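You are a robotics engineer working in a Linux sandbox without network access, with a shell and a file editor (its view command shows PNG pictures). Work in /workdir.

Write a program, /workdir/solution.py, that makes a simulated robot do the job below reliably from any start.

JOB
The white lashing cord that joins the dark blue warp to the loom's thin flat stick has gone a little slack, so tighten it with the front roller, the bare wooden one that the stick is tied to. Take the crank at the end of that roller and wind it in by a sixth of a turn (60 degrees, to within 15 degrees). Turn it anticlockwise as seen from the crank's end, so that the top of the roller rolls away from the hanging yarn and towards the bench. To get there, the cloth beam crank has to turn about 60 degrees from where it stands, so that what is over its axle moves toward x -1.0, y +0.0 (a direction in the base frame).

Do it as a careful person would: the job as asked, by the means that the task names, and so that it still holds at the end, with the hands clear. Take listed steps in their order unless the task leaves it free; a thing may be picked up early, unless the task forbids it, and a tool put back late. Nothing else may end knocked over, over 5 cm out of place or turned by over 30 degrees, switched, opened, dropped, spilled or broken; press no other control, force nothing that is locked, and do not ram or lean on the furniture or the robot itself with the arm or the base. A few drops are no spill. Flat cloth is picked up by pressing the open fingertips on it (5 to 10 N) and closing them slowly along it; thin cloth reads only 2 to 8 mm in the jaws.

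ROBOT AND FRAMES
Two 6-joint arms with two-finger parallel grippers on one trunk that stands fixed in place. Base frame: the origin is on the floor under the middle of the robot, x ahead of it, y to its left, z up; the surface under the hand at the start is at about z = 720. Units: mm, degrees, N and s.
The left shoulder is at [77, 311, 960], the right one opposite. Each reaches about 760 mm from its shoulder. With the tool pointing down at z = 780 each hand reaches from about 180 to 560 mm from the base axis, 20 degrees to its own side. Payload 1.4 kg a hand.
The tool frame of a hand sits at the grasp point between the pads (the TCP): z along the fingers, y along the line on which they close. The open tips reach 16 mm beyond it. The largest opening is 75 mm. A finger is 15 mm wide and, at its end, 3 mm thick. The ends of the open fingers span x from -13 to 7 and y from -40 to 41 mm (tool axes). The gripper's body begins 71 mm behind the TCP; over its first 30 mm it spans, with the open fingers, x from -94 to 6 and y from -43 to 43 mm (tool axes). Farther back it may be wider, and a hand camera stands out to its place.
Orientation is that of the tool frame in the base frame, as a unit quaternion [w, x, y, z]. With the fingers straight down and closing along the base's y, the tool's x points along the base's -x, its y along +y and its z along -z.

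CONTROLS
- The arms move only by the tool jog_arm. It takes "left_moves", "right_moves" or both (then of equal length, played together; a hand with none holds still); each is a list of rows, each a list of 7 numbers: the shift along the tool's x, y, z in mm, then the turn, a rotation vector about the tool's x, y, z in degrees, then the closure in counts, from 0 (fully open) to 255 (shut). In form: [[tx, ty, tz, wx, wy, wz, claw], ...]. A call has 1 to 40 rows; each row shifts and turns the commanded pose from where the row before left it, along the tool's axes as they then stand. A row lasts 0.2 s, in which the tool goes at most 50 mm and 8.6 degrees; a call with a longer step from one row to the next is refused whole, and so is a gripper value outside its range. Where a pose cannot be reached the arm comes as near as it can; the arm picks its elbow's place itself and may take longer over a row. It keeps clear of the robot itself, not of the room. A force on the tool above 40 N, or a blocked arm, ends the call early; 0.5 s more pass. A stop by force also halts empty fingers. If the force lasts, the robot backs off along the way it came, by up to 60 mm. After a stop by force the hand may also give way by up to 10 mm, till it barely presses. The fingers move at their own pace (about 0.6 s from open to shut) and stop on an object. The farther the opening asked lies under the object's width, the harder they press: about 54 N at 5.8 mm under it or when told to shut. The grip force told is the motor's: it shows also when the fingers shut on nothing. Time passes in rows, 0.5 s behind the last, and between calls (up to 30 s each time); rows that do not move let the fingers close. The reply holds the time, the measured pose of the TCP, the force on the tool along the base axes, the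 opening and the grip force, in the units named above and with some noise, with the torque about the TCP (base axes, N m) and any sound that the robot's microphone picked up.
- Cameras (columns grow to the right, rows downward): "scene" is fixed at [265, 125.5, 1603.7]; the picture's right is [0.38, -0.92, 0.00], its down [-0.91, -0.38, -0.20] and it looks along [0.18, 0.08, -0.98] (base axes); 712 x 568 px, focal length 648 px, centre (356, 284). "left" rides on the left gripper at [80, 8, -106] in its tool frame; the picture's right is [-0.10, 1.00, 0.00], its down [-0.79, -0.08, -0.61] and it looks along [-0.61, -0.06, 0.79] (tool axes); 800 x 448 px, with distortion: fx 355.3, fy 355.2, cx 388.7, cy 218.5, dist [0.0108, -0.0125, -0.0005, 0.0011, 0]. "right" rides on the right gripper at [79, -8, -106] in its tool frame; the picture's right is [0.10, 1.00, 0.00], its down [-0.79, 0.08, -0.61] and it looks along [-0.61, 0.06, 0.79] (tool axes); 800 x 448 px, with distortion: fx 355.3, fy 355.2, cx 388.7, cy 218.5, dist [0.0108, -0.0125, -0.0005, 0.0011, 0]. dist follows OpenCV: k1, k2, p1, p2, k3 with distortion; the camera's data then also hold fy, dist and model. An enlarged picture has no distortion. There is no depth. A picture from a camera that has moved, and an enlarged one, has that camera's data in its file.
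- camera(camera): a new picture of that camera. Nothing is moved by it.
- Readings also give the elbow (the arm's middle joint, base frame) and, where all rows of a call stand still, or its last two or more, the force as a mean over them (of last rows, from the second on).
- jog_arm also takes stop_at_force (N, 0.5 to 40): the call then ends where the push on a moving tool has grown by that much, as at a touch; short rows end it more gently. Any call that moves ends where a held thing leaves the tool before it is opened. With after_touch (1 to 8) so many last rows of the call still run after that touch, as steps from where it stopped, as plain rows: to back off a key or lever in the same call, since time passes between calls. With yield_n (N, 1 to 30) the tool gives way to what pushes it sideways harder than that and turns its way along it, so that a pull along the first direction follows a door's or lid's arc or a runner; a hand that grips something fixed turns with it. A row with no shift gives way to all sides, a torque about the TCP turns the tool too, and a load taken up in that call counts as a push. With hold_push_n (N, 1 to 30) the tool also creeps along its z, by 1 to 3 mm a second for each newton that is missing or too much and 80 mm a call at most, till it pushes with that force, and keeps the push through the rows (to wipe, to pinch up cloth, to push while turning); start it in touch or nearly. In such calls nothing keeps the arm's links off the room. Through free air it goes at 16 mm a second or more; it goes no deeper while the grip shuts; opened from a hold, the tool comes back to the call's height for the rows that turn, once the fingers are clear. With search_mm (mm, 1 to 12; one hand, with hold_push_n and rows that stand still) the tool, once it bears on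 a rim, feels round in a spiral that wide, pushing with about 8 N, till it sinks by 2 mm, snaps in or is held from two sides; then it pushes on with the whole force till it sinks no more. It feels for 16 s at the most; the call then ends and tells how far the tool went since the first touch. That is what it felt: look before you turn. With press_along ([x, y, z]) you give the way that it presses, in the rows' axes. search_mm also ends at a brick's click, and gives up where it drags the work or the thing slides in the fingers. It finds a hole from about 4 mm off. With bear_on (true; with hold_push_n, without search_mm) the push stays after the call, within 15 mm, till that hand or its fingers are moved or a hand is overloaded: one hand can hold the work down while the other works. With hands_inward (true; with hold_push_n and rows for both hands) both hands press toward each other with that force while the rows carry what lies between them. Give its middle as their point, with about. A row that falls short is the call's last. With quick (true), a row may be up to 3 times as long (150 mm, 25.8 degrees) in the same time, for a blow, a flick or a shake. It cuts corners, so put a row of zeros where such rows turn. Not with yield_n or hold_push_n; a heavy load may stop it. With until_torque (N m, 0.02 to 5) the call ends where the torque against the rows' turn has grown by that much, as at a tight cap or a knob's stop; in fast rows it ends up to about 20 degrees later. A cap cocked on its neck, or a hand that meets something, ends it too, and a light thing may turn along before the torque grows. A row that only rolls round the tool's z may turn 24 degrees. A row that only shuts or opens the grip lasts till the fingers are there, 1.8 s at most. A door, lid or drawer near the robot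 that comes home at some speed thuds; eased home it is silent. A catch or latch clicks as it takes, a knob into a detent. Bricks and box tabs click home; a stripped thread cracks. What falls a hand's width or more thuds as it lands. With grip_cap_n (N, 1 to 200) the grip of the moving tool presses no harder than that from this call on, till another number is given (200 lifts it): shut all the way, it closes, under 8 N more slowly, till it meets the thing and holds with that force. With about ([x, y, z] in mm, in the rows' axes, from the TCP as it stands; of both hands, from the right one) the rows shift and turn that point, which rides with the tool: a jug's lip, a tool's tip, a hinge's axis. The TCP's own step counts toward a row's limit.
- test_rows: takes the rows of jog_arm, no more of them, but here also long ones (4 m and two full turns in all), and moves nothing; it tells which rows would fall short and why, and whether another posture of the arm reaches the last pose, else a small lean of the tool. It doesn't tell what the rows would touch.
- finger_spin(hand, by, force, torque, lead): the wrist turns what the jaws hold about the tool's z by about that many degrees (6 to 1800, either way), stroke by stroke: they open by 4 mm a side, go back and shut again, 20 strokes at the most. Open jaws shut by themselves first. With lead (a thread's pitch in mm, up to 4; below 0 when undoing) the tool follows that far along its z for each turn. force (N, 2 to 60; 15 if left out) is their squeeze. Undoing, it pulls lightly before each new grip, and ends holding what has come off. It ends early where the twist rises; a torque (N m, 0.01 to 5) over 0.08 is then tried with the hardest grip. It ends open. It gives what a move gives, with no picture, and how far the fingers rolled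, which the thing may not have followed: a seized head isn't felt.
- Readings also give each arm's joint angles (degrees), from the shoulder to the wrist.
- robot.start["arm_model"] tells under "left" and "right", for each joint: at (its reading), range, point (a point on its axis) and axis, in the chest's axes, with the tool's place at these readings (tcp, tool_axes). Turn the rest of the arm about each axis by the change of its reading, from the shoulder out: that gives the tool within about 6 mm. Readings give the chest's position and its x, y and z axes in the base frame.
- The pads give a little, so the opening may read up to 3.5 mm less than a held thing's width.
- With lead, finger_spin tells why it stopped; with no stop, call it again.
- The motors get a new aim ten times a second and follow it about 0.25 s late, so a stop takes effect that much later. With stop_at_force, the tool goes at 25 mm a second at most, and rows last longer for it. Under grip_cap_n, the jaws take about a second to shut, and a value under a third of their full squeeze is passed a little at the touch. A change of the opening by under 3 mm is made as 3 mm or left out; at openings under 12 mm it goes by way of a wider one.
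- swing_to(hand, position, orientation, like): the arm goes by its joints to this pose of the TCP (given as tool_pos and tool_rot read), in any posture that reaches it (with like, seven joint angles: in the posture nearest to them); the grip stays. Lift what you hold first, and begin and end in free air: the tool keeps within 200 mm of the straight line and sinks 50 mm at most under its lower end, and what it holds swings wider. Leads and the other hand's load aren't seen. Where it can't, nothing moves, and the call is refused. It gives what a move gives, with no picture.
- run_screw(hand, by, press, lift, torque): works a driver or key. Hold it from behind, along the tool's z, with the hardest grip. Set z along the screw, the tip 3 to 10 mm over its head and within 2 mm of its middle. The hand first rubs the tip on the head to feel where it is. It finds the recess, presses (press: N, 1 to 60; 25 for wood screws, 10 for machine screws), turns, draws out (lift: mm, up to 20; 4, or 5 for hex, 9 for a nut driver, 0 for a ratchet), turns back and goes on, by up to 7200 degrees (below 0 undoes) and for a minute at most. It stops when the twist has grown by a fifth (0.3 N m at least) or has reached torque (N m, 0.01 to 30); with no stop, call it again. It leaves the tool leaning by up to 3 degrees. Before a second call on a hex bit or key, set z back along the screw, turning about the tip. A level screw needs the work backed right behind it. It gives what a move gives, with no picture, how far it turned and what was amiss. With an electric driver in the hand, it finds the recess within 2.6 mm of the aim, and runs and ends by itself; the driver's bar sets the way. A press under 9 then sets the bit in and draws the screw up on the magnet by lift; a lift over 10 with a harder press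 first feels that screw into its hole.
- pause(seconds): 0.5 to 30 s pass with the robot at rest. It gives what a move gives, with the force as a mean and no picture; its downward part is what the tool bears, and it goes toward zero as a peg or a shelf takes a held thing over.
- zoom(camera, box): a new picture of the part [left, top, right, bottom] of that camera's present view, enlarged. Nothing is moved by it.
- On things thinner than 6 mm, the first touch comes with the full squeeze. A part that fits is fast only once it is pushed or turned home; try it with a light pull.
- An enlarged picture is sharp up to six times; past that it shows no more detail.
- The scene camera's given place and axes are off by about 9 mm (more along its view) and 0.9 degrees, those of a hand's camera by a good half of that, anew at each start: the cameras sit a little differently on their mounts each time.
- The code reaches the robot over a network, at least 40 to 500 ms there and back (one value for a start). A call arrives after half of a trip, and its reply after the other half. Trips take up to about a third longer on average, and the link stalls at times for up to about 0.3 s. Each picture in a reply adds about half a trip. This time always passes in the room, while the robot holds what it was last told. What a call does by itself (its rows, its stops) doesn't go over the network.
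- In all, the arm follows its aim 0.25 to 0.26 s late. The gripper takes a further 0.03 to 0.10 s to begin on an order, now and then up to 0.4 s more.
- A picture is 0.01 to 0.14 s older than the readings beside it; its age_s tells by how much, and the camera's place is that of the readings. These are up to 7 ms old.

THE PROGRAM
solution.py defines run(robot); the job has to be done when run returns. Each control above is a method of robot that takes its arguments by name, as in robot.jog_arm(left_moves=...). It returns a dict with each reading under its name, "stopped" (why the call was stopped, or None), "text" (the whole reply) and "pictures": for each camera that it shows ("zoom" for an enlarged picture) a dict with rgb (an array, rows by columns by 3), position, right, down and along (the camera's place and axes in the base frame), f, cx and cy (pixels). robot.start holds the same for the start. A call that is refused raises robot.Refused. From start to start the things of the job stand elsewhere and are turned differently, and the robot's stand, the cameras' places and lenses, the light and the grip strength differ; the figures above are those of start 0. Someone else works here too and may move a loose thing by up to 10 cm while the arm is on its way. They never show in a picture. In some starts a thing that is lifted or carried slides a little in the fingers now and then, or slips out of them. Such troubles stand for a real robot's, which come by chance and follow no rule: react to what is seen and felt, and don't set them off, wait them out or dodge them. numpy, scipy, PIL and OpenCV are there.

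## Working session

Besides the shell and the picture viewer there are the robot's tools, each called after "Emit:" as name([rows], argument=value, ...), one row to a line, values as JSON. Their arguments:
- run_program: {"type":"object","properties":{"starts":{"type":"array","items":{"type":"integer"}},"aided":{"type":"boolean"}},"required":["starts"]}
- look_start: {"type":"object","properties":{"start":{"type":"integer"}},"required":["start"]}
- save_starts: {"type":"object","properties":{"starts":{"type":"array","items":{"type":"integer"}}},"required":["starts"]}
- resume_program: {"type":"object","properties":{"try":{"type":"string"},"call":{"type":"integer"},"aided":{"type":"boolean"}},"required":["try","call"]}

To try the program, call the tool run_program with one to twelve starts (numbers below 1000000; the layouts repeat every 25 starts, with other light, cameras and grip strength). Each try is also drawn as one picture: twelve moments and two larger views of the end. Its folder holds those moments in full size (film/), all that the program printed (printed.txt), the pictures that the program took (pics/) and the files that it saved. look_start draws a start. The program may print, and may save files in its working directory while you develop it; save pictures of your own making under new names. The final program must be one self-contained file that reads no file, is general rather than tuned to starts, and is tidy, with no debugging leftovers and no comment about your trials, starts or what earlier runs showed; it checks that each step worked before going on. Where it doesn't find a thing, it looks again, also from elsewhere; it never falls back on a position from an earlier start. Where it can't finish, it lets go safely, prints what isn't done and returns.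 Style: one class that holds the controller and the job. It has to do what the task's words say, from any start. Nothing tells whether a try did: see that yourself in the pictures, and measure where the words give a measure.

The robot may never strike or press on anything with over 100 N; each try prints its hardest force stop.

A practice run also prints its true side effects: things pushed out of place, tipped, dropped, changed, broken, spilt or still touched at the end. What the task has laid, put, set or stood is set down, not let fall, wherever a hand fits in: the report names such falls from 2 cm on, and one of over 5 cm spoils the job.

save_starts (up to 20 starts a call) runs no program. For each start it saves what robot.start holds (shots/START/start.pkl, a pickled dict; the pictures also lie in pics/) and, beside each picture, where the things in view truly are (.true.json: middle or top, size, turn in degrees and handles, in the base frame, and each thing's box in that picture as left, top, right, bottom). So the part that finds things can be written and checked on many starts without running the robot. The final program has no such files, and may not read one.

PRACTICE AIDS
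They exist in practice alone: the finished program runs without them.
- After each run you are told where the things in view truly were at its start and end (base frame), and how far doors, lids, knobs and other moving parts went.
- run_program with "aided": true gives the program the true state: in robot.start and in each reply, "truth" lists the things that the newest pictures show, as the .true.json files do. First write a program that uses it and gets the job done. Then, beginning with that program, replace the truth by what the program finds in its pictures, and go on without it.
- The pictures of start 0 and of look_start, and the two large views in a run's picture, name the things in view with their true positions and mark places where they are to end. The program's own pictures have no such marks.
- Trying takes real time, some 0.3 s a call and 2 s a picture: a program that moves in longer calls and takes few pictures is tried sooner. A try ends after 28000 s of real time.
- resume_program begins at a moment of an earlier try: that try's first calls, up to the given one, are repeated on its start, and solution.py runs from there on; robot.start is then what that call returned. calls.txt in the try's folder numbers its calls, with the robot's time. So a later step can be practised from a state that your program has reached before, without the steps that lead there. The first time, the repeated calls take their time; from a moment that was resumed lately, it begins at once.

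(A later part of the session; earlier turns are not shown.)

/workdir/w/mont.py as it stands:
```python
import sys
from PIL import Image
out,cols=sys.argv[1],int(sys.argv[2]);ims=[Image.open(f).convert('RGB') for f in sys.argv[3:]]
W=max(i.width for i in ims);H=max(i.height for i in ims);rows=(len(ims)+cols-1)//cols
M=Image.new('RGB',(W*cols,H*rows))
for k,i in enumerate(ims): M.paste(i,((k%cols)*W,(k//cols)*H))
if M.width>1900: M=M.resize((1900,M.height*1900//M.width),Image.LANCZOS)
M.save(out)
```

Emit:
run_program(starts=[4,6,11,17,22,8], aided=true)

```text
start 4: the program ran to its end; ended at 58 s after 41 calls; force stops 0; side effects: none; picture: runs/006_start4/film.png
truly, at the start (base frame, mm): cloth beam crank middle [640.0, 322.0, 665.0], turned to -60.0 degrees (shut 0.0, open 360.0); threading hook middle [490.0, -333.0, 724.0], turned -78.0 degrees
truly, at the end (base frame, mm): cloth beam crank middle [640.0, 322.0, 665.0], turned to 7.4 degrees (shut 0.0, open 360.0); threading hook middle [490.0, -333.0, 724.0], turned -78.0 degrees; cloth beam pawl middle [669.0, -9.0, 692.0], turned to 1.7 degrees (shut 0.0, open 100.0); apron tie middle [661.0, 64.0, 667.0]; pick-up stick middle [572.0, -518.0, 722.0], turned -92.0 degrees; cone of yarn middle [845.0, -292.0, 805.0], turned 70.0 degrees; long wound shuttle middle [415.0, -532.0, 727.0], turned -89.0 degrees; warp stick middle [628.0, -522.0, 721.0], turned -90.0 degrees; warp stick middle [659.0, -528.0, 721.0], turned -90.0 degrees; warp stick middle [690.0, -534.0, 721.0], turned -90.0 degrees; warp stick middle [721.0, -522.0, 721.0], turned -89.0 degrees
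truly, parts that move: cloth beam crank turns from 0 (shut) to 360 (open) degrees: -60 at the start, -60.1 to 7.5 on the way, 7.4 at the end; cloth beam pawl turns from 0 (shut) to 100 (open) degrees: 1.7 at the start, -0 to 7 on the way, 1.7 at the end
nd t 27.7 cmd [640.2 -76.3 628.2] err [ 2.2  3.2 10.7] rot [ 0.3 -0.6  0.4] F [-8.6, -3.7, 5.4] gap 16.5 15.8 stop None now -15.5 1.5 pics [] {}
      moved [ 19.7   0.7 -16.7] []
    w5 -15.5 1.5
wind t 30.1 cmd [645.2 -76.3 627.3] err [1.9 2.8 9.7] rot [ 0.2 -0.4  0.3] F [-7.8, -2.8, 5.5] gap 16.3 16.1 stop None now -6.8 5.5 pics [] {}
      moved [ 24.4   0.3 -18.6] []
wind t 31.3 cmd [647.2 -76.3 627.2] err [0.4 2.3 9.4] rot [ 0.2 -0.2  0.2] F [-9.7, -3.1, 8.1] gap 16.3 16.2 stop None now -6.0 5.7 pics [] {}
      moved [ 24.9  -0.2 -19. ] []
wind t 32.9 cmd [649.2 -76.3 627.2] err [1.2 2.4 8.8] rot [ 0.2 -0.   0.3] F [-8.7, -2.3, 6.6] gap 16.1 15.7 stop None now -1.4 7.0 pics [] {}
      moved [ 27.7  -0.1 -19.6] []
    w8 -1.4 7.0
wind t 34.5 cmd [651.2 -76.3 627.3] err [0.4 2.8 8.5] rot [ 0.2 -0.   0.3] F [-9.2, -3.7, 7.7] gap 16.1 16.6 stop None now 1.6 -0.0 pics [] {}
      moved [ 28.9   0.3 -19.8] []
wind t 35.6 cmd [653.1 -76.3 627.5] err [0.2 2.7 8.4] rot [ 0.2 -0.   0.3] F [-6.5, -2.4, 4.6] gap 16.1 16.4 stop None now 4.0 0.2 pics [] {}
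      moved [ 30.6   0.2 -19.7] []
wind t 36.8 cmd [655.1 -76.3 627.8] err [-0.1  2.2  7.2] rot [0.1 0.1 0.2] F [-10.1, -2.7, 7.1] gap 16.1 16.4 stop None now 7.4 1.7 pics [] {}
      moved [ 32.3  -0.3 -20.6] []
    w11 7.5 1.7
    wound 7.5 1.7
grip t 39.3 cmd [655.1 -76.3 627.8] err [0.7 2.1 7.3] rot [0.2 0.  0.2] F [-6.5, -2.3, 3.8] gap 74.7 0.0 stop None now 7.4 1.7 pics [] {}
    open 7.4 1.7
pause t 48.4 cmd [655.1 -76.3 627.8] err [0.7 2.1 7.3] rot [0.2 0.  0.2] F [-6.2, -1.4, 4.6] gap 74.7 0.1 stop None now 7.4 1.7 pics [] {}
out t 49.6 cmd [641.4 -79.1 642.1] err [ -7.8  -1.4 -14.1] rot [-0.4  1.9  0.3] F [5.1, 1.5, -5.3] gap 74.7 0.0 stop None now 7.4 1.7 pics [] {}
out t 50.7 cmd [627.6 -81.9 656.3] err [-5.4 -2.  -9.4] rot [-0.2  1.2  0.3] F [7.0, 2.5, -7.3] gap 74.7 0.0 stop None now 7.4 1.7 pics [] {}
out t 51.9 cmd [613.8 -84.7 670.6] err [-4.6 -1.7 -9. ] rot [-0.3  1.1  0.1] F [6.4, 0.9, -5.4] gap 74.7 0.0 stop None now 7.4 1.7 pics [] {}
out t 53.0 cmd [600.1 -87.5 684.8] err [-4.6 -1.7 -7.7] rot [-0.3  1.1  0.1] F [4.3, 0.3, -4.0] gap 74.7 0.0 stop None now 7.4 1.7 pics [] {}
    out 7.4 1.7
far t 54.9 cmd [536.5 -60.7 738.5] err [-3.  -2.4 -8. ] rot [-0.4  1.2  0. ] F [4.7, 1.4, -4.8] gap 74.7 0.1 stop None now 7.4 1.7 pics [] {}
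    far1 7.4 1.7
away t 57.4 cmd [ 481.4 -161.8  855.5] err [ 1.3  1.8 -0.7] rot [ 0.2 -0.2 -0.5] F [4.0, 1.2, -3.6] gap 74.7 0.1 stop None now 7.4 1.7 pics [] {}

start 6: the program ran to its end; ended at 80 s after 57 calls; force stops 1, the hardest at 41 N; side effects: none; picture: runs/006_start6/film.png
truly, at the start (base frame, mm): cloth beam crank middle [690.0, 372.0, 665.0], turned to -60.0 degrees (shut 0.0, open 360.0); threading hook middle [540.0, -272.0, 724.0], turned -78.0 degrees; long wound shuttle middle [465.0, -471.0, 727.0], turned -89.0 degrees; weaving comb middle [546.0, -498.0, 725.0], turned -97.0 degrees; pick-up stick middle [622.0, -457.0, 722.0], turned -92.0 degrees
truly, at the end (base frame, mm): cloth beam crank middle [690.0, 372.0, 665.0], turned to -10.3 degrees (shut 0.0, open 360.0); cloth beam pawl middle [720.0, 41.0, 693.0], turned to 4.1 degrees (shut 0.0, open 100.0); threading hook middle [540.0, -272.0, 724.0], turned -78.0 degrees; apron tie middle [712.0, 115.0, 666.0]; knot tail middle [851.0, 171.0, 626.0]; apron tie middle [711.0, 282.0, 666.0]; cone of yarn middle [895.0, -231.0, 805.0], turned 70.0 degrees; lashing cord middle [669.0, 278.0, 589.0]; knot tail middle [859.0, 193.0, 628.0]; knot tail middle [859.0, 223.0, 612.0]; pick-up stick middle [622.0, -457.0, 722.0], turned -92.0 degrees; warp stick middle [678.0, -461.0, 721.0], turned -90.0 degrees; warp stick middle [709.0, -467.0, 721.0], turned -90.0 degrees; long wound shuttle middle [465.0, -471.0, 727.0], turned -89.0 degrees
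truly, parts that move: cloth beam crank turns from 0 (shut) to 360 (open) degrees: -60 at the start, -60.1 to -7.2 on the way, -10.3 at the end; cloth beam pawl turns from 0 (shut) to 100 (open) degrees: 1.7 at the start, -0 to 6.2 on the way, 4.1 at the end
7] gap 16.0 16.6 stop None now -8.9 4.7 pics [] {}
      moved [40.5 -0.5 -9.8] ['right hand out of reach, approached as far as the arm can: row 1 (row 1: the arm is stretched; short by 3.0 mm and 0.0 degrees)']
wind t 52.9 cmd [722.3 -27.8 621.9] err [-5.4  4.4 29.6] rot [ 1.9 -3.7 -0.1] F [0.3, -0.1, 3.4] gap 16.0 15.8 stop None now -8.9 4.7 pics [] {}
      moved [40.9 -0.9 -9.4] []
    w20 -8.9 4.7
wind t 54.7 cmd [724.3 -27.8 621.8] err [-7.4  4.5 30. ] rot [ 1.8 -3.8 -0.1] F [-0.7, 0.5, 1.9] gap 16.0 16.2 stop None now -8.9 4.7 pics [] {}
      moved [40.9 -0.8 -9.1] ['right hand out of reach, approached as far as the arm can: row 2 (row 2: the arm is stretched; short by 3.0 mm and 0.0 degrees)']
wind t 56.0 cmd [726.3 -27.8 621.6] err [-9.4  4.4 30.5] rot [ 1.9 -3.6 -0.1] F [0.8, 1.7, 0.3] gap 16.0 16.4 stop None now -9.2 4.6 pics [] {}
      moved [40.9 -0.9 -8.8] []
wind t 57.3 cmd [728.3 -27.8 621.5] err [-11.4   4.4  30.6] rot [ 1.9 -3.6 -0.1] F [1.7, 2.6, 0.7] gap 16.0 16.5 stop None now -9.2 4.6 pics [] {}
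      moved [40.9 -0.9 -8.8] []
    w23 -9.2 4.6
    wound -9.2 4.6
grip t 60.3 cmd [728.3 -27.8 621.5] err [-21.2  -2.3  12.1] rot [ 0.3 -0.2 -0.2] F [-2.4, -0.4, 2.2] gap 74.5 0.0 stop None now -9.0 4.6 pics [] {}
    open -9.0 4.6
pause t 69.8 cmd [728.3 -27.8 621.5] err [-21.2  -2.3  12.1] rot [ 0.3 -0.2 -0.2] F [-3.1, -0.6, 3.1] gap 74.5 0.1 stop None now -9.0 4.6 pics [] {}
out t 71.2 cmd [712.6 -30.6 633.7] err [-25.1  -3.2  -3.5] rot [ 0.1  1.2 -0.2] F [12.2, 6.1, -9.4] gap 74.5 0.0 stop None now -10.3 4.1 pics [] {}
out t 72.5 cmd [697.  -33.3 645.9] err [-24.   -4.   -1.7] rot [ 0.2  1.1 -0.1] F [10.6, 4.5, -7.8] gap 74.5 0.1 stop None now -10.3 4.1 pics [] {}
out t 73.8 cmd [681.4 -36.1 658.1] err [-23.9  -6.2  -3.4] rot [-0.   1.3 -0.1] F [7.7, 3.5, -6.4] gap 74.5 0.0 stop None now -10.3 4.1 pics [] {}
out t 75.2 cmd [665.8 -38.9 670.3] err [-23.4  -7.1  -3.7] rot [-0.   1.4  0.1] F [7.6, 2.5, -7.1] gap 74.5 0.1 stop None now -10.3 4.1 pics [] {}
    out -10.3 4.1
far t 77.7 cmd [575.4 -10.7 726.2] err [ 10.1 -26.1  20.9] rot [ 0.5 -5.  -4.9] F [14.4, 1.5, -9.9] gap 74.5 0.1 stop None now -10.3 4.1 pics [] {}
    far1 -10.3 4.1
away t 79.6 cmd [ 512.9 -111.8  834.9] err [ 75.   70.7 -80.1] rot [ 1.7 -7.5 -6.1] F [0.3, -0.8, 0.0] gap 74.5 0.0 stop stopped in row 2 (right hand): the force on the tool passed its limit at 41 N (the readings are from after the stop); the commanded pose is now the measured one now -10.3 4.1 pics [] {}

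start 11: the program ran to its end; ended at 51 s after 39 calls; force stops 0; side effects: none; picture: runs/006_start11/film.png
truly, at the start (base frame, mm): cloth beam crank middle [690.0, 322.0, 665.0], turned to -60.0 degrees (shut 0.0, open 360.0); threading hook middle [540.0, -323.0, 724.0], turned -78.0 degrees; long wound shuttle middle [465.0, -522.0, 727.0], turned -89.0 degrees; pick-up stick middle [622.0, -508.0, 722.0], turned -92.0 degrees; weaving comb middle [546.0, -549.0, 725.0], turned -97.0 degrees; apron tie middle [710.0, 427.0, 669.0]; apron tie middle [709.0, 590.0, 669.0]; warp stick middle [678.0, -512.0, 721.0], turned -90.0 degrees
truly, at the end (base frame, mm): cloth beam crank middle [690.0, 322.0, 665.0], turned to 5.3 degrees (shut 0.0, open 360.0); threading hook middle [540.0, -323.0, 724.0], turned -78.0 degrees; cloth beam pawl middle [719.0, -9.0, 692.0], turned to 0.5 degrees (shut 0.0, open 100.0); apron tie middle [711.0, 64.0, 667.0]; pick-up stick middle [622.0, -508.0, 722.0], turned -92.0 degrees; long wound shuttle middle [465.0, -522.0, 727.0], turned -89.0 degrees; cone of yarn middle [895.0, -282.0, 805.0], turned 70.0 degrees; warp stick middle [678.0, -512.0, 721.0], turned -90.0 degrees; weaving comb middle [546.0, -549.0, 725.0], turned -97.0 degrees; apron tie middle [708.0, 420.0, 667.0]; apron tie middle [707.0, 582.0, 666.0]; warp stick middle [709.0, -518.0, 721.0], turned -90.0 degrees; warp stick middle [740.0, -524.0, 721.0], turned -90.0 degrees
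truly, parts that move: cloth beam crank turns from 0 (shut) to 360 (open) degrees: -60 at the start, -60 to 6.3 on the way, 5.3 at the end; cloth beam pawl turns from 0 (shut) to 100 (open) degrees: 1.7 at the start, -0 to 6.7 on the way, 0.5 at the end
24.4 cmd [687.3 -75.5 631.9] err [2.4 2.  9. ] rot [ 0.8 -0.6 -0.1] F [-13.0, -3.5, 7.9] gap 17.9 15.8 stop None now -18.2 0.3 pics [] {}
      moved [ 18.4   0.2 -14.7] []
wind t 25.6 cmd [692.2 -75.5 630.8] err [1.3 1.1 8.3] rot [ 0.6 -0.5 -0.3] F [-14.4, -3.9, 9.3] gap 17.7 16.4 stop None now -10.8 3.9 pics [] {}
      moved [ 22.2  -0.7 -16.5] []
    w5 -10.7 4.0
wind t 26.7 cmd [694.2 -75.5 630.6] err [2.3 2.6 8.2] rot [ 0.6 -0.7 -0.2] F [-5.1, -1.4, 3.6] gap 17.7 16.5 stop None now -5.3 5.9 pics [] {}
      moved [ 25.2   0.8 -16.8] []
wind t 27.8 cmd [696.2 -75.5 630.6] err [1.7 1.9 7.9] rot [ 0.7 -0.5 -0.1] F [-10.6, -3.4, 6.6] gap 17.7 16.0 stop None now -2.6 6.7 pics [] {}
      moved [ 26.6   0.1 -17.1] []
wind t 29.0 cmd [698.2 -75.5 630.7] err [1.9 1.7 7.4] rot [ 0.7 -0.2 -0.2] F [-11.6, -3.2, 8.0] gap 17.5 15.9 stop None now 0.8 -0.0 pics [] {}
      moved [ 28.8  -0.1 -17.5] []
    w8 0.8 -0.0
wind t 30.1 cmd [700.2 -75.5 630.9] err [0.  2.2 7.1] rot [ 0.7 -0.2 -0.3] F [-9.6, -3.1, 7.0] gap 17.5 15.7 stop None now 1.4 -0.0 pics [] {}
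      moved [ 28.9   0.4 -17.6] []
wind t 31.7 cmd [702.2 -75.5 631.1] err [0.3 3.3 6.9] rot [ 0.6 -0.  -0. ] F [-7.2, -2.6, 5.4] gap 17.3 15.9 stop None now 6.3 1.0 pics [] {}
      moved [ 31.2   1.5 -17.6] []
    wound 6.3 1.0
grip t 33.5 cmd [702.2 -75.5 631.1] err [0.6 2.3 5.5] rot [ 0.3 -0.3  0. ] F [-1.3, -0.2, 2.1] gap 75.0 0.0 stop None now 6.3 1.0 pics [] {}
    open 6.3 1.0
pause t 42.2 cmd [702.2 -75.5 631.1] err [0.6 2.3 5.5] rot [ 0.3 -0.3  0. ] F [-1.2, 0.4, 2.6] gap 75.0 0.0 stop None now 6.3 1.0 pics [] {}
out t 43.4 cmd [686.6 -78.2 643.3] err [ -6.4  -0.4 -13.2] rot [-0.1  1.3  0.1] F [10.5, 2.5, -7.9] gap 75.0 0.0 stop None now 5.3 0.5 pics [] {}
out t 44.6 cmd [671.  -81.  655.5] err [ -5.1  -2.2 -11.5] rot [-0.1  1.   0.1] F [8.4, 2.0, -7.3] gap 75.0 0.0 stop None now 5.3 0.5 pics [] {}
out t 45.6 cmd [655.3 -83.8 667.7] err [ -4.5  -3.8 -11.5] rot [-0.1  1.   0.1] F [5.1, 1.3, -4.7] gap 75.0 0.1 stop None now 5.3 0.5 pics [] {}
out t 46.6 cmd [639.7 -86.6 679.9] err [ -4.6  -2.5 -11.6] rot [-0.4  0.9  0.2] F [7.1, 1.5, -7.8] gap 75.0 0.0 stop None now 5.3 0.5 pics [] {}
    out 5.3 0.5
far t 48.2 cmd [575.4 -60.7 726.2] err [ 18.5 -12.6   6.3] rot [-0.2 -3.  -2.7] F [8.5, -0.3, -6.3] gap 74.8 0.0 stop None now 5.3 0.5 pics [] {}
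    far1 5.3 0.5
away t 50.4 cmd [ 512.9 -161.8  834.9] err [ 1.5  2.4 -3.8] rot [-0.1 -0.3 -0.2] F [4.3, 3.2, -4.6] gap 75.0 0.0 stop None now 5.3 0.5 pics [] {}

start 17: the program ran to its end; ended at 55 s after 37 calls; force stops 0; side effects: none; picture: runs/006_start17/film.png
truly, at the start (base frame, mm): cloth beam crank middle [640.0, 372.0, 665.0], turned to -60.0 degrees (shut 0.0, open 360.0); threading hook middle [490.0, -270.0, 724.0], turned -78.0 degrees; long wound shuttle middle [415.0, -469.0, 727.0], turned -89.0 degrees; pick-up stick middle [572.0, -455.0, 722.0], turned -92.0 degrees; apron tie middle [660.0, 477.0, 669.0]; weaving comb middle [496.0, -496.0, 725.0], turned -97.0 degrees; cloth beam pawl middle [669.0, 41.0, 692.0], turned to 1.7 degrees (shut 0.0, open 100.0); apron tie middle [659.0, 640.0, 669.0]
truly, at the end (base frame, mm): cloth beam crank middle [640.0, 372.0, 665.0], turned to -2.4 degrees (shut 0.0, open 360.0); threading hook middle [490.0, -270.0, 724.0], turned -78.0 degrees; cloth beam pawl middle [671.0, 41.0, 694.0], turned to 6.7 degrees (shut 0.0, open 100.0); apron tie middle [662.0, 115.0, 666.0]; pick-up stick middle [572.0, -455.0, 722.0], turned -92.0 degrees; cone of yarn middle [845.0, -229.0, 805.0], turned 70.0 degrees; long wound shuttle middle [415.0, -469.0, 727.0], turned -89.0 degrees; warp stick middle [628.0, -459.0, 721.0], turned -90.0 degrees; warp stick middle [659.0, -465.0, 721.0], turned -90.0 degrees; weaving comb middle [496.0, -496.0, 725.0], turned -97.0 degrees; apron tie middle [659.0, 470.0, 666.0]; warp stick middle [690.0, -471.0, 721.0], turned -90.0 degrees; warp stick middle [721.0, -459.0, 721.0], turned -89.0 degrees; apron tie middle [658.0, 632.0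, 666.0]
truly, parts that move: cloth beam crank turns from 0 (shut) to 360 (open) degrees: -60 at the start, -60.1 to -2.4 on the way, -2.4 at the end; cloth beam pawl turns from 0 (shut) to 100 (open) degrees: 1.7 at the start, -0 to 6.8 on the way, 6.7 at the end
] err [1.1 1.7 9.1] rot [ 0.2 -0.4 -0. ] F [-11.6, -4.7, 10.5] gap 17.6 18.3 stop None now -38.8 1.0 pics [] {}
      moved [ 8.4 -0.6 -9.8] []
    w2 -38.8 1.0
wind t 25.1 cmd [632.3 -25.9 632.6] err [1.3 1.7 8.8] rot [ 0.1 -0.4  0.1] F [-13.1, -5.0, 7.8] gap 17.6 17.1 stop None now -29.4 5.4 pics [] {}
      moved [ 12.8  -0.6 -12.9] []
wind t 26.4 cmd [636.8 -25.9 630.5] err [1.3 2.  8.6] rot [ 0.2 -0.4 -0. ] F [-9.7, -4.1, 7.1] gap 17.4 15.5 stop None now -20.4 -0.0 pics [] {}
      moved [ 17.3  -0.3 -15.2] []
wind t 27.6 cmd [641.7 -25.9 629.2] err [0.2 1.7 7.6] rot [-0.4  0.   0.1] F [-12.3, -6.6, 8.8] gap 17.2 17.4 stop None now -12.5 3.1 pics [] {}
      moved [ 21.1  -0.6 -17.5] []
    w5 -12.4 3.1
wind t 29.2 cmd [643.7 -25.9 628.9] err [0.7 1.7 7.4] rot [-0.3 -0.1  0.1] F [-9.5, -3.7, 6.5] gap 17.2 16.6 stop None now -8.0 5.0 pics [] {}
      moved [ 23.6  -0.6 -18. ] []
wind t 30.4 cmd [645.7 -25.9 628.8] err [-0.3  1.6  7.4] rot [-0.3 -0.1  0.1] F [-10.0, -3.7, 6.2] gap 16.9 16.6 stop None now -6.2 5.7 pics [] {}
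      moved [ 24.6  -0.7 -18.1] []
wind t 32.2 cmd [647.6 -25.9 628.8] err [-0.3  1.6  6.7] rot [-0.2  0.   0.3] F [-10.7, -4.3, 7.7] gap 16.9 17.8 stop None now -2.5 6.7 pics [] {}
      moved [ 26.5  -0.7 -18.8] []
    w8 -2.5 6.7
    wound -2.5 6.7
grip t 35.8 cmd [647.6 -25.9 628.8] err [-0.4  2.4  7.1] rot [-0.3  0.   0.3] F [-2.2, -1.2, 1.2] gap 75.0 0.0 stop None now -2.4 6.7 pics [] {}
    open -2.4 6.7
pause t 45.0 cmd [647.6 -25.9 628.8] err [-0.4  2.4  7.1] rot [-0.3  0.   0.3] F [-2.6, -0.3, 1.6] gap 75.0 0.0 stop None now -2.4 6.7 pics [] {}
out t 46.2 cmd [633.9 -28.6 643. ] err [ -6.1  -2.7 -12.2] rot [-0.6  1.5  0. ] F [8.2, 4.4, -7.0] gap 75.0 0.0 stop None now -2.4 6.7 pics [] {}
out t 47.5 cmd [620.1 -31.4 657.3] err [-3.7 -2.9 -9.5] rot [-0.5  1.2 -0. ] F [7.0, 1.6, -5.2] gap 75.0 0.1 stop None now -2.4 6.7 pics [] {}
out t 48.7 cmd [606.4 -34.2 671.5] err [-3.1 -1.2 -8.8] rot [-0.4  1.2  0.2] F [4.8, 1.5, -4.8] gap 75.0 0.1 stop None now -2.4 6.7 pics [] {}
out t 49.9 cmd [592.6 -37.  685.8] err [-2.3 -2.4 -9.8] rot [-0.3  1.3  0.2] F [4.2, 1.6, -4.0] gap 75.0 0.0 stop None now -2.4 6.7 pics [] {}
    out -2.4 6.7
far t 52.0 cmd [536.5 -10.7 738.5] err [-1.2 -1.8 -6.3] rot [-0.4  1.   0.3] F [3.6, 2.8, 0.2] gap 75.0 0.0 stop None now -2.4 6.7 pics [] {}
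    far1 -2.4 6.7
away t 54.6 cmd [ 481.4 -111.8  855.5] err [3.4 2.3 0.4] rot [ 0.2 -0.3 -0. ] F [4.8, 2.0, -1.8] gap 75.0 0.1 stop None now -2.4 6.7 pics [] {}

start 22: the program ran to its end; ended at 40 s after 31 calls; force stops 0; side effects: none; picture: runs/006_start22/film.png
truly, at the start (base frame, mm): cloth beam crank middle [640.0, 372.0, 665.0], turned to -60.0 degrees (shut 0.0, open 360.0); threading hook middle [490.0, -261.0, 724.0], turned -78.0 degrees; long wound shuttle middle [415.0, -460.0, 727.0], turned -89.0 degrees; apron tie middle [660.0, 477.0, 669.0]; apron tie middle [659.0, 640.0, 669.0]; cloth beam pawl middle [669.0, 41.0, 692.0], turned to 1.7 degrees (shut 0.0, open 100.0); pick-up stick middle [572.0, -446.0, 722.0], turned -92.0 degrees; weaving comb middle [496.0, -487.0, 725.0], turned -97.0 degrees
truly, at the end (base frame, mm): cloth beam crank middle [640.0, 372.0, 665.0], turned to -2.3 degrees (shut 0.0, open 360.0); threading hook middle [490.0, -261.0, 724.0], turned -78.0 degrees; cloth beam pawl middle [671.0, 41.0, 694.0], turned to 6.7 degrees (shut 0.0, open 100.0); apron tie middle [662.0, 115.0, 666.0]; pick-up stick middle [572.0, -446.0, 722.0], turned -92.0 degrees; long wound shuttle middle [415.0, -460.0, 727.0], turned -89.0 degrees; apron tie middle [659.0, 470.0, 666.0]; cone of yarn middle [845.0, -220.0, 805.0], turned 70.0 degrees; apron tie middle [658.0, 632.0, 666.0]; warp stick middle [628.0, -450.0, 721.0], turned -90.0 degrees; warp stick middle [659.0, -456.0, 721.0], turned -90.0 degrees
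truly, parts that move: cloth beam crank turns from 0 (shut) to 360 (open) degrees: -60 at the start, -60.3 to -2.3 on the way, -2.3 at the end; cloth beam pawl turns from 0 (shut) to 100 (open) degrees: 1.7 at the start, -0 to 6.7 on the way, 6.7 at the end
n -60.0 1.7
grip t 16.0 cmd [618.8 -25.5 646.7] err [-3.   0.3  1.4] rot [-0.4  0.5  0.2] F [-4.2, -1.9, 1.7] gap 17.5 18.4 stop None now -60.3 1.5 pics [] {}
    held -60.3 1.5
wind t 17.1 cmd [621.6 -25.5 642.6] err [-4.4  0.2  3.3] rot [-0.3  0.6  0.3] F [-9.9, -4.8, 6.9] gap 17.5 18.5 stop None now -55.8 3.9 pics [] {}
      moved [ 1.4 -0.1 -2.2] []
wind t 18.9 cmd [624.8 -25.5 638.7] err [-2.4  3.5  4.6] rot [0.1 0.1 0.5] F [1.3, -0.2, -0.7] gap 0.0 0.1 stop stopped in row 2 (right hand): the held thing left the tool; the commanded pose is now the measured one now -23.1 -0.0 pics [] {}
      moved [ 6.6  3.2 -4.8] ['stopped in row 2 (right hand): the held thing left the tool; the commanded pose is now the measured one']
wind t 19.8 cmd [629.5 -25.5 637.2] err [-5.4  3.5  5.8] rot [0.  0.5 0.5] F [-4.8, -2.2, 4.1] gap 0.0 0.1 stop None now -21.0 -0.0 pics [] {}
      moved [ 8.3  3.2 -5.1] []
    w2 -21.0 -0.0
wind t 20.9 cmd [634.3 -25.5 635.8] err [-5.4  4.8  6.8] rot [0.  0.5 0.5] F [-6.0, -3.2, 3.8] gap 0.0 0.2 stop None now -9.7 4.4 pics [] {}
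      moved [13.1  4.5 -5.5] []
wind t 21.9 cmd [636.3 -25.5 635.7] err [-4.8  5.6  6.9] rot [-0.   0.3  0.6] F [-5.5, -2.2, 4.6] gap 0.0 0.0 stop None now -3.5 6.4 pics [] {}
      moved [15.7  5.3 -5.5] []
    wound -3.5 6.4
grip t 23.7 cmd [636.3 -25.5 635.7] err [-1.4  6.3 10. ] rot [ 0.2 -0.1  0.7] F [-1.7, -1.2, 3.2] gap 74.9 0.0 stop None now -2.3 6.7 pics [] {}
    open -2.3 6.7
pause t 32.4 cmd [636.3 -25.5 635.7] err [-1.4  6.3 10. ] rot [ 0.2 -0.1  0.7] F [-2.7, -1.7, 2.7] gap 74.9 0.0 stop None now -2.3 6.7 pics [] {}
out t 33.4 cmd [622.6 -28.3 649.9] err [-8.2  0.4 -8.1] rot [-0.6  1.6  0.7] F [5.1, 3.0, -6.0] gap 74.9 0.1 stop None now -2.3 6.7 pics [] {}
out t 34.3 cmd [608.8 -31.1 664.1] err [-5.9 -1.3 -5.8] rot [-0.5  1.2  0.5] F [8.1, 2.9, -6.6] gap 74.9 0.2 stop None now -2.3 6.7 pics [] {}
out t 35.3 cmd [595.  -33.9 678.4] err [-5.1 -1.6 -4.9] rot [-0.5  1.3  0.5] F [6.5, 3.1, -6.0] gap 74.9 0.0 stop None now -2.3 6.7 pics [] {}
out t 36.3 cmd [581.3 -36.7 692.6] err [-4.8 -1.  -4.9] rot [-0.5  1.3  0.5] F [4.5, 1.3, -3.7] gap 74.9 0.1 stop None now -2.3 6.7 pics [] {}
    out -2.3 6.7
far t 37.5 cmd [536.5 -10.7 738.5] err [-0.9  2.1 -1.1] rot [-0.   0.2  0.5] F [5.2, 1.5, -4.3] gap 74.9 0.0 stop None now -2.3 6.7 pics [] {}
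    far1 -2.3 6.7
away t 39.6 cmd [ 481.4 -111.8  855.5] err [1.2 4.1 4.3] rot [ 0.  -0.1  0.1] F [5.2, 2.9, -4.4] gap 74.9 0.0 stop None now -2.3 6.7 pics [] {}

start 8: the program ran to its end; ended at 51 s after 41 calls; force stops 0; side effects: none; picture: runs/006_start8/film.png
truly, at the start (base frame, mm): cloth beam crank middle [640.0, 372.0, 665.0], turned to -60.0 degrees (shut 0.0, open 360.0); threading hook middle [490.0, -357.0, 724.0], turned -78.0 degrees; apron tie middle [663.0, 122.0, 668.0]; cloth beam pawl middle [669.0, 41.0, 692.0], turned to 1.7 degrees (shut 0.0, open 100.0); apron tie middle [661.0, 276.0, 668.0]
truly, at the end (base frame, mm): cloth beam crank middle [640.0, 372.0, 665.0], turned to 6.8 degrees (shut 0.0, open 360.0); threading hook middle [490.0, -357.0, 724.0], turned -78.0 degrees; cloth beam pawl middle [669.0, 41.0, 692.0], turned to 1.3 degrees (shut 0.0, open 100.0); apron tie middle [661.0, 115.0, 667.0]; cone of yarn middle [845.0, -316.0, 805.0], turned 70.0 degrees; apron tie middle [659.0, 282.0, 667.0]
truly, parts that move: cloth beam crank turns from 0 (shut) to 360 (open) degrees: -60 at the start, -60 to 6.8 on the way, 6.8 at the end; cloth beam pawl turns from 0 (shut) to 100 (open) degrees: 1.7 at the start, -0 to 7 on the way, 1.3 at the end
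1.6 -26.6 629.2] err [1.  2.9 9.1] rot [ 0.4 -0.1 -0. ] F [-9.4, -3.9, 5.6] gap 17.2 17.1 stop None now -13.2 2.7 pics [] {}
      moved [ 20.5  -0.2 -17.2] []
    w5 -13.0 2.8
wind t 25.6 cmd [643.6 -26.6 628.9] err [1.4 3.1 8.5] rot [ 0.4 -0.3  0.1] F [-8.4, -3.6, 5.9] gap 17.0 16.2 stop None now -8.5 4.9 pics [] {}
      moved [ 22.9   0.  -18.1] []
wind t 27.2 cmd [645.6 -26.6 628.8] err [1.  3.2 8.2] rot [ 0.2 -0.3 -0. ] F [-8.9, -3.1, 5.2] gap 16.8 18.2 stop None now -5.4 5.9 pics [] {}
      moved [ 24.5   0.1 -18.5] []
wind t 28.2 cmd [647.6 -26.6 628.8] err [0.6 2.9 7.6] rot [ 0.1 -0.2  0.2] F [-9.3, -4.1, 7.1] gap 16.8 17.1 stop None now -2.5 6.7 pics [] {}
      moved [ 26.1  -0.2 -19.1] []
    w8 -2.5 6.7
wind t 29.4 cmd [649.6 -26.6 628.9] err [0.1 3.  7.4] rot [ 0.1 -0.2  0.2] F [-9.3, -4.3, 5.9] gap 16.8 17.1 stop None now -0.1 -0.0 pics [] {}
      moved [ 27.6  -0.1 -19.2] []
wind t 30.4 cmd [651.6 -26.6 629. ] err [-0.5  3.1  7. ] rot [ 0.  -0.1  0.3] F [-9.6, -4.6, 5.8] gap 16.8 16.3 stop None now 2.6 -0.0 pics [] {}
      moved [ 29.    0.  -19.5] []
wind t 31.5 cmd [653.6 -26.6 629.3] err [-0.2  2.8  6.7] rot [-0.1  0.   0.2] F [-7.2, -3.0, 5.2] gap 16.7 16.6 stop None now 6.8 1.3 pics [] {}
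      moved [ 31.3  -0.3 -19.5] []
    w11 6.8 1.3
    wound 6.8 1.3
grip t 33.9 cmd [653.6 -26.6 629.3] err [-0.4  3.5  6.9] rot [-0.1  0.   0.2] F [0.4, 0.3, -0.8] gap 75.0 0.1 stop None now 6.8 1.3 pics [] {}
    open 6.8 1.3
pause t 42.7 cmd [653.6 -26.6 629.3] err [-0.4  3.5  6.8] rot [-0.1  0.   0.2] F [0.7, 1.5, -0.3] gap 75.0 0.1 stop None now 6.8 1.3 pics [] {}
out t 43.7 cmd [639.8 -29.4 643.5] err [ -6.   -1.2 -12.6] rot [-0.6  1.3  0.4] F [5.6, 2.5, -4.3] gap 75.0 0.1 stop None now 6.8 1.3 pics [] {}
out t 44.8 cmd [626.1 -32.1 657.8] err [ -4.   -2.  -10.1] rot [-0.4  1.   0.4] F [6.2, 1.6, -5.7] gap 75.0 0.0 stop None now 6.8 1.3 pics [] {}
out t 45.8 cmd [612.3 -34.9 672. ] err [-3.7 -2.2 -9.3] rot [-0.5  1.   0.6] F [4.7, 2.6, -5.2] gap 75.0 0.1 stop None now 6.8 1.3 pics [] {}
out t 46.8 cmd [598.6 -37.7 686.3] err [-3.1 -1.5 -8.7] rot [-0.5  1.   0.6] F [5.6, 2.9, -5.5] gap 75.0 0.1 stop None now 6.8 1.3 pics [] {}
    out 6.8 1.3
far t 48.5 cmd [536.5 -10.7 738.5] err [-1.9 -1.5 -7.5] rot [-0.6  1.   0.6] F [6.4, 1.9, -6.3] gap 75.0 0.0 stop None now 6.8 1.3 pics [] {}
    far1 6.8 1.3
away t 50.7 cmd [ 481.4 -111.8  855.5] err [ 1.9  1.9 -1.4] rot [ 0.2 -0.2 -0.1] F [0.8, 1.9, -2.5] gap 75.0 0.1 stop None now 6.8 1.3 pics [] {}
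```

```bash
cd /workdir; cut -c1-190 runs/006_start6/printed.txt | grep -v moved | head -32; echo; cut -c1-190 runs/006_start11/printed.txt | head -10; echo;  cut -c1-190 runs/006_start22/printed.txt | head -10
python3 w/mont.py w/a.png 3 $(ls runs/006_start22/pics/*_right.png | tail -n +2|head -6) $(ls runs/006_start6/pics/*_right.png | tail -n +2 | sed -n '2,7p;14,17p')
```

```text
over t 4.7 cmd [544.1 -16.3 800.5] err [-2.5 -0.2  4.5] rot [-0.2  0.   0.2] F [-1.3, -2.9, 2.9] gap 75.1 0.1 stop None now -60.0 1.7 pics [] {}
far t 6.4 cmd [575.4 -10.7 726.2] err [ 6.2  5.3 20.7] rot [ 1.6 -2.6 -0.2] F [-2.8, -1.8, 6.0] gap 74.9 0.1 stop None now -60.0 1.7 pics [] {}
    far -60.0 1.7
near t 8.4 cmd [626.1 -31.7 686.5] err [2.  1.7 9.8] rot [ 0.5 -1.1 -0.1] F [-7.9, -2.9, 5.5] gap 75.1 0.0 stop None now -60.0 1.7 pics [] {}
set t 9.7 cmd [627.6 -32.4 676.3] err [2.4 2.  5.7] rot [ 0.3 -0.8 -0.1] F [-5.0, -1.9, 3.3] gap 75.1 0.0 stop None now -60.0 1.7 pics [] {}
    near -60.0 1.7
in t 12.6 cmd [666.6 -25.5 645.8] err [1.8 4.4 9.3] rot [ 0.4 -1.  -0.2] F [-7.5, -1.7, 4.5] gap 75.1 0.0 stop None now -60.0 1.7 pics [] {}
set t 13.6 cmd [667.1 -27.8 644.1] err [2.5 4.4 8.7] rot [ 0.4 -0.9 -0.1] F [-9.5, -4.3, 5.6] gap 75.1 0.1 stop None now -60.0 1.7 pics [] {}
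    in -60.0 1.7
grip t 20.3 cmd [667.1 -27.8 644.1] err [ 8.9  5.3 16.8] rot [ 1.2 -2.5 -0.3] F [0.0, 1.2, 1.2] gap 17.1 16.6 stop None now -60.1 1.7 pics [] {}
    held -60.1 1.7
wind t 22.2 cmd [669.9 -27.8 640. ] err [ 6.7  4.7 19. ] rot [ 1.  -1.9 -0.3] F [-8.2, -3.1, 6.4] gap 17.1 17.6 stop None now -58.0 2.8 pics [] {}
wind t 24.1 cmd [673.  -27.8 636. ] err [ 7.1  4.9 19.4] rot [ 0.9 -2.  -0.2] F [-5.1, -1.8, 5.1] gap 16.7 16.5 stop None now -49.3 6.2 pics [] {}
wind t 25.4 cmd [676.5 -27.8 632.5] err [ 8.3  5.1 20.6] rot [ 0.9 -2.5 -0.2] F [-9.4, -3.6, 7.2] gap 16.7 16.1 stop None now -41.3 0.1 pics [] {}
    w2 -41.3 0.1
wind t 27.7 cmd [680.6 -27.8 629.6] err [ 9.6  5.1 22.2] rot [ 1.  -2.6 -0.1] F [-8.2, -2.4, 6.3] gap 16.6 16.4 stop None now -33.5 3.8 pics [] {}
wind t 29.1 cmd [685.  -27.8 627.2] err [ 9.4  5.8 23.4] rot [ 1.  -2.5 -0.1] F [-14.6, -6.5, 10.5] gap 16.4 16.0 stop None now -27.9 5.9 pics [] {}
wind t 30.4 cmd [689.6 -27.8 625.2] err [10.3  5.2 24.6] rot [ 0.9 -2.7 -0.2] F [-14.1, -6.0, 10.6] gap 16.4 16.2 stop None now -21.7 -0.0 pics [] {}
    w5 -21.4 -0.0
wind t 32.8 cmd [694.4 -27.8 623.8] err [11.8  6.2 26.9] rot [ 1.2 -3.  -0.1] F [2.3, 0.4, 1.3] gap 16.2 16.6 stop None now -14.8 1.9 pics [] {}
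wind t 34.1 cmd [696.3 -27.8 623.5] err [12.8  5.7 27.1] rot [ 1.1 -3.1 -0.1] F [-9.4, -4.3, 7.4] gap 16.0 15.9 stop None now -12.2 3.2 pics [] {}
wind t 35.4 cmd [698.3 -27.8 623.2] err [13.8  6.5 28.2] rot [ 1.3 -3.6 -0.2] F [-6.7, -3.1, 7.2] gap 16.0 16.2 stop None now -9.1 4.6 pics [] {}
    w8 -9.1 4.6
wind t 37.2 cmd [700.3 -27.8 623.1] err [14.1  6.1 28.9] rot [ 1.3 -3.8 -0.2] F [-4.6, -2.7, 5.4] gap 16.0 16.0 stop None now -8.3 4.9 pics [] {}
wind t 38.5 cmd [702.3 -27.8 623. ] err [13.7  5.9 29.5] rot [ 1.3 -3.8 -0.2] F [-2.3, -0.8, 4.6] gap 16.0 16.3 stop None now -8.2 5.0 pics [] {}
wind t 39.8 cmd [704.3 -27.8 622.8] err [12.5  6.  29.8] rot [ 1.5 -4.1 -0.2] F [2.5, 1.3, -0.4] gap 16.0 16.3 stop None now -8.2 5.0 pics [] {}
    w11 -8.2 5.0
wind t 41.6 cmd [706.3 -27.8 622.7] err [11.1  5.6 30.5] rot [ 1.6 -4.3 -0.3] F [1.5, 0.0, 1.0] gap 16.0 16.4 stop None now -7.4 5.3 pics [] {}
wind t 42.9 cmd [708.3 -27.8 622.6] err [ 9.4  5.2 30.7] rot [ 1.7 -4.5 -0.4] F [1.7, -0.4, 0.0] gap 16.0 15.8 stop None now -7.2 5.3 pics [] {}
wind t 44.2 cmd [710.3 -27.8 622.6] err [ 7.5  4.8 30.4] rot [ 1.6 -4.3 -0.5] F [2.4, 2.0, 0.4] gap 16.0 16.1 stop None now -7.7 5.1 pics [] {}
    w14 -7.7 5.1
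wind t 46.1 cmd [712.3 -27.8 622.5] err [ 4.3  4.8 28.9] rot [ 1.6 -4.  -0.4] F [0.5, 0.7, 2.2] gap 16.0 16.0 stop None now -8.1 5.0 pics [] {}

over t 4.2 cmd [544.1 -66.3 800.5] err [-3.1 -1.9  1.8] rot [0.  0.6 0.2] F [-3.5, -2.6, 3.0] gap 75.0 0.0 stop None now -60.0 1.7 pics [] {}
far t 5.6 cmd [575.4 -60.7 726.2] err [ 5.2  2.5 14.9] rot [ 1.1 -1.5 -0.1] F [-6.7, -2.6, 7.4] gap 74.8 0.1 stop None now -60.0 1.7 pics [] {}
    far -60.0 1.7
near t 7.0 cmd [626.1 -81.7 686.5] err [1.6 0.4 5.1] rot [ 0.2 -0.5 -0.1] F [-5.2, -1.4, 3.4] gap 75.0 0.0 stop None now -60.0 1.7 pics [] {}
set t 7.8 cmd [627.9 -81.4 680. ] err [1.6 1.  5.3] rot [ 0.3 -0.5 -0.3] F [-4.2, -1.3, 2.8] gap 75.0 0.0 stop None now -60.0 1.7 pics [] {}
    near -60.0 1.7
in t 10.0 cmd [666.9 -74.4 649.6] err [0.6 1.7 6.4] rot [ 0.2 -0.7 -0.1] F [-6.7, -2.1, 5.3] gap 75.0 0.0 stop None now -60.0 1.7 pics [] {}
set t 10.8 cmd [668.1 -75.5 647.2] err [0.5 1.6 6.3] rot [ 0.2 -0.7 -0.1] F [-5.1, -0.9, 3.8] gap 75.0 0.0 stop None now -60.0 1.7 pics [] {}
    in -60.0 1.7
grip t 16.6 cmd [668.1 -75.5 647.2] err [3.2 1.8 8.4] rot [ 0.6 -1.4 -0.1] F [-3.3, -0.8, 2.0] gap 18.7 16.4 stop None now -60.0 1.7 pics [] {}

over t 3.9 cmd [508.9 -16.3 817. ] err [-2.6 -2.1 -0.3] rot [-0.4  0.4  0.3] F [-3.0, -2.4, 1.6] gap 74.9 0.1 stop None now -60.0 1.7 pics [] {}
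far t 5.2 cmd [536.5 -10.7 738.5] err [-3.7  1.3  1.8] rot [-0.3  0.2  0.1] F [-4.5, -2.2, 2.6] gap 74.9 0.1 stop None now -60.0 1.7 pics [] {}
    far -60.0 1.7
near t 6.5 cmd [581.2 -31.7 692.2] err [-3.6  1.2  2.4] rot [-0.4  0.5 -0. ] F [-4.1, -1.5, 4.4] gap 74.9 0.1 stop None now -60.0 1.7 pics [] {}
set t 7.3 cmd [586.8 -32.  687.4] err [-2.6  1.2  3.1] rot [-0.2  0.1 -0.1] F [-4.3, -2.2, 2.2] gap 74.9 0.0 stop None now -60.0 1.7 pics [] {}
    near -60.0 1.7
in t 9.3 cmd [621.2 -25.1 651.8] err [0.8 1.7 7.5] rot [ 0.2 -0.8  0. ] F [-5.4, -2.3, 3.1] gap 74.9 0.0 stop None now -60.0 1.7 pics [] {}
set t 10.1 cmd [618.8 -25.5 646.7] err [0.4 0.9 6.2] rot [ 0.1 -0.3  0. ] F [-3.1, -1.2, 3.3] gap 74.9 0.1 stop None now -60.0 1.7 pics [] {}
    in -60.0 1.7
grip t 16.0 cmd [618.8 -25.5 646.7] err [-3.   0.3  1.4] rot [-0.4  0.5  0.2] F [-4.2, -1.9, 1.7] gap 17.5 18.4 stop None now -60.3 1.5 pics [] {}
```

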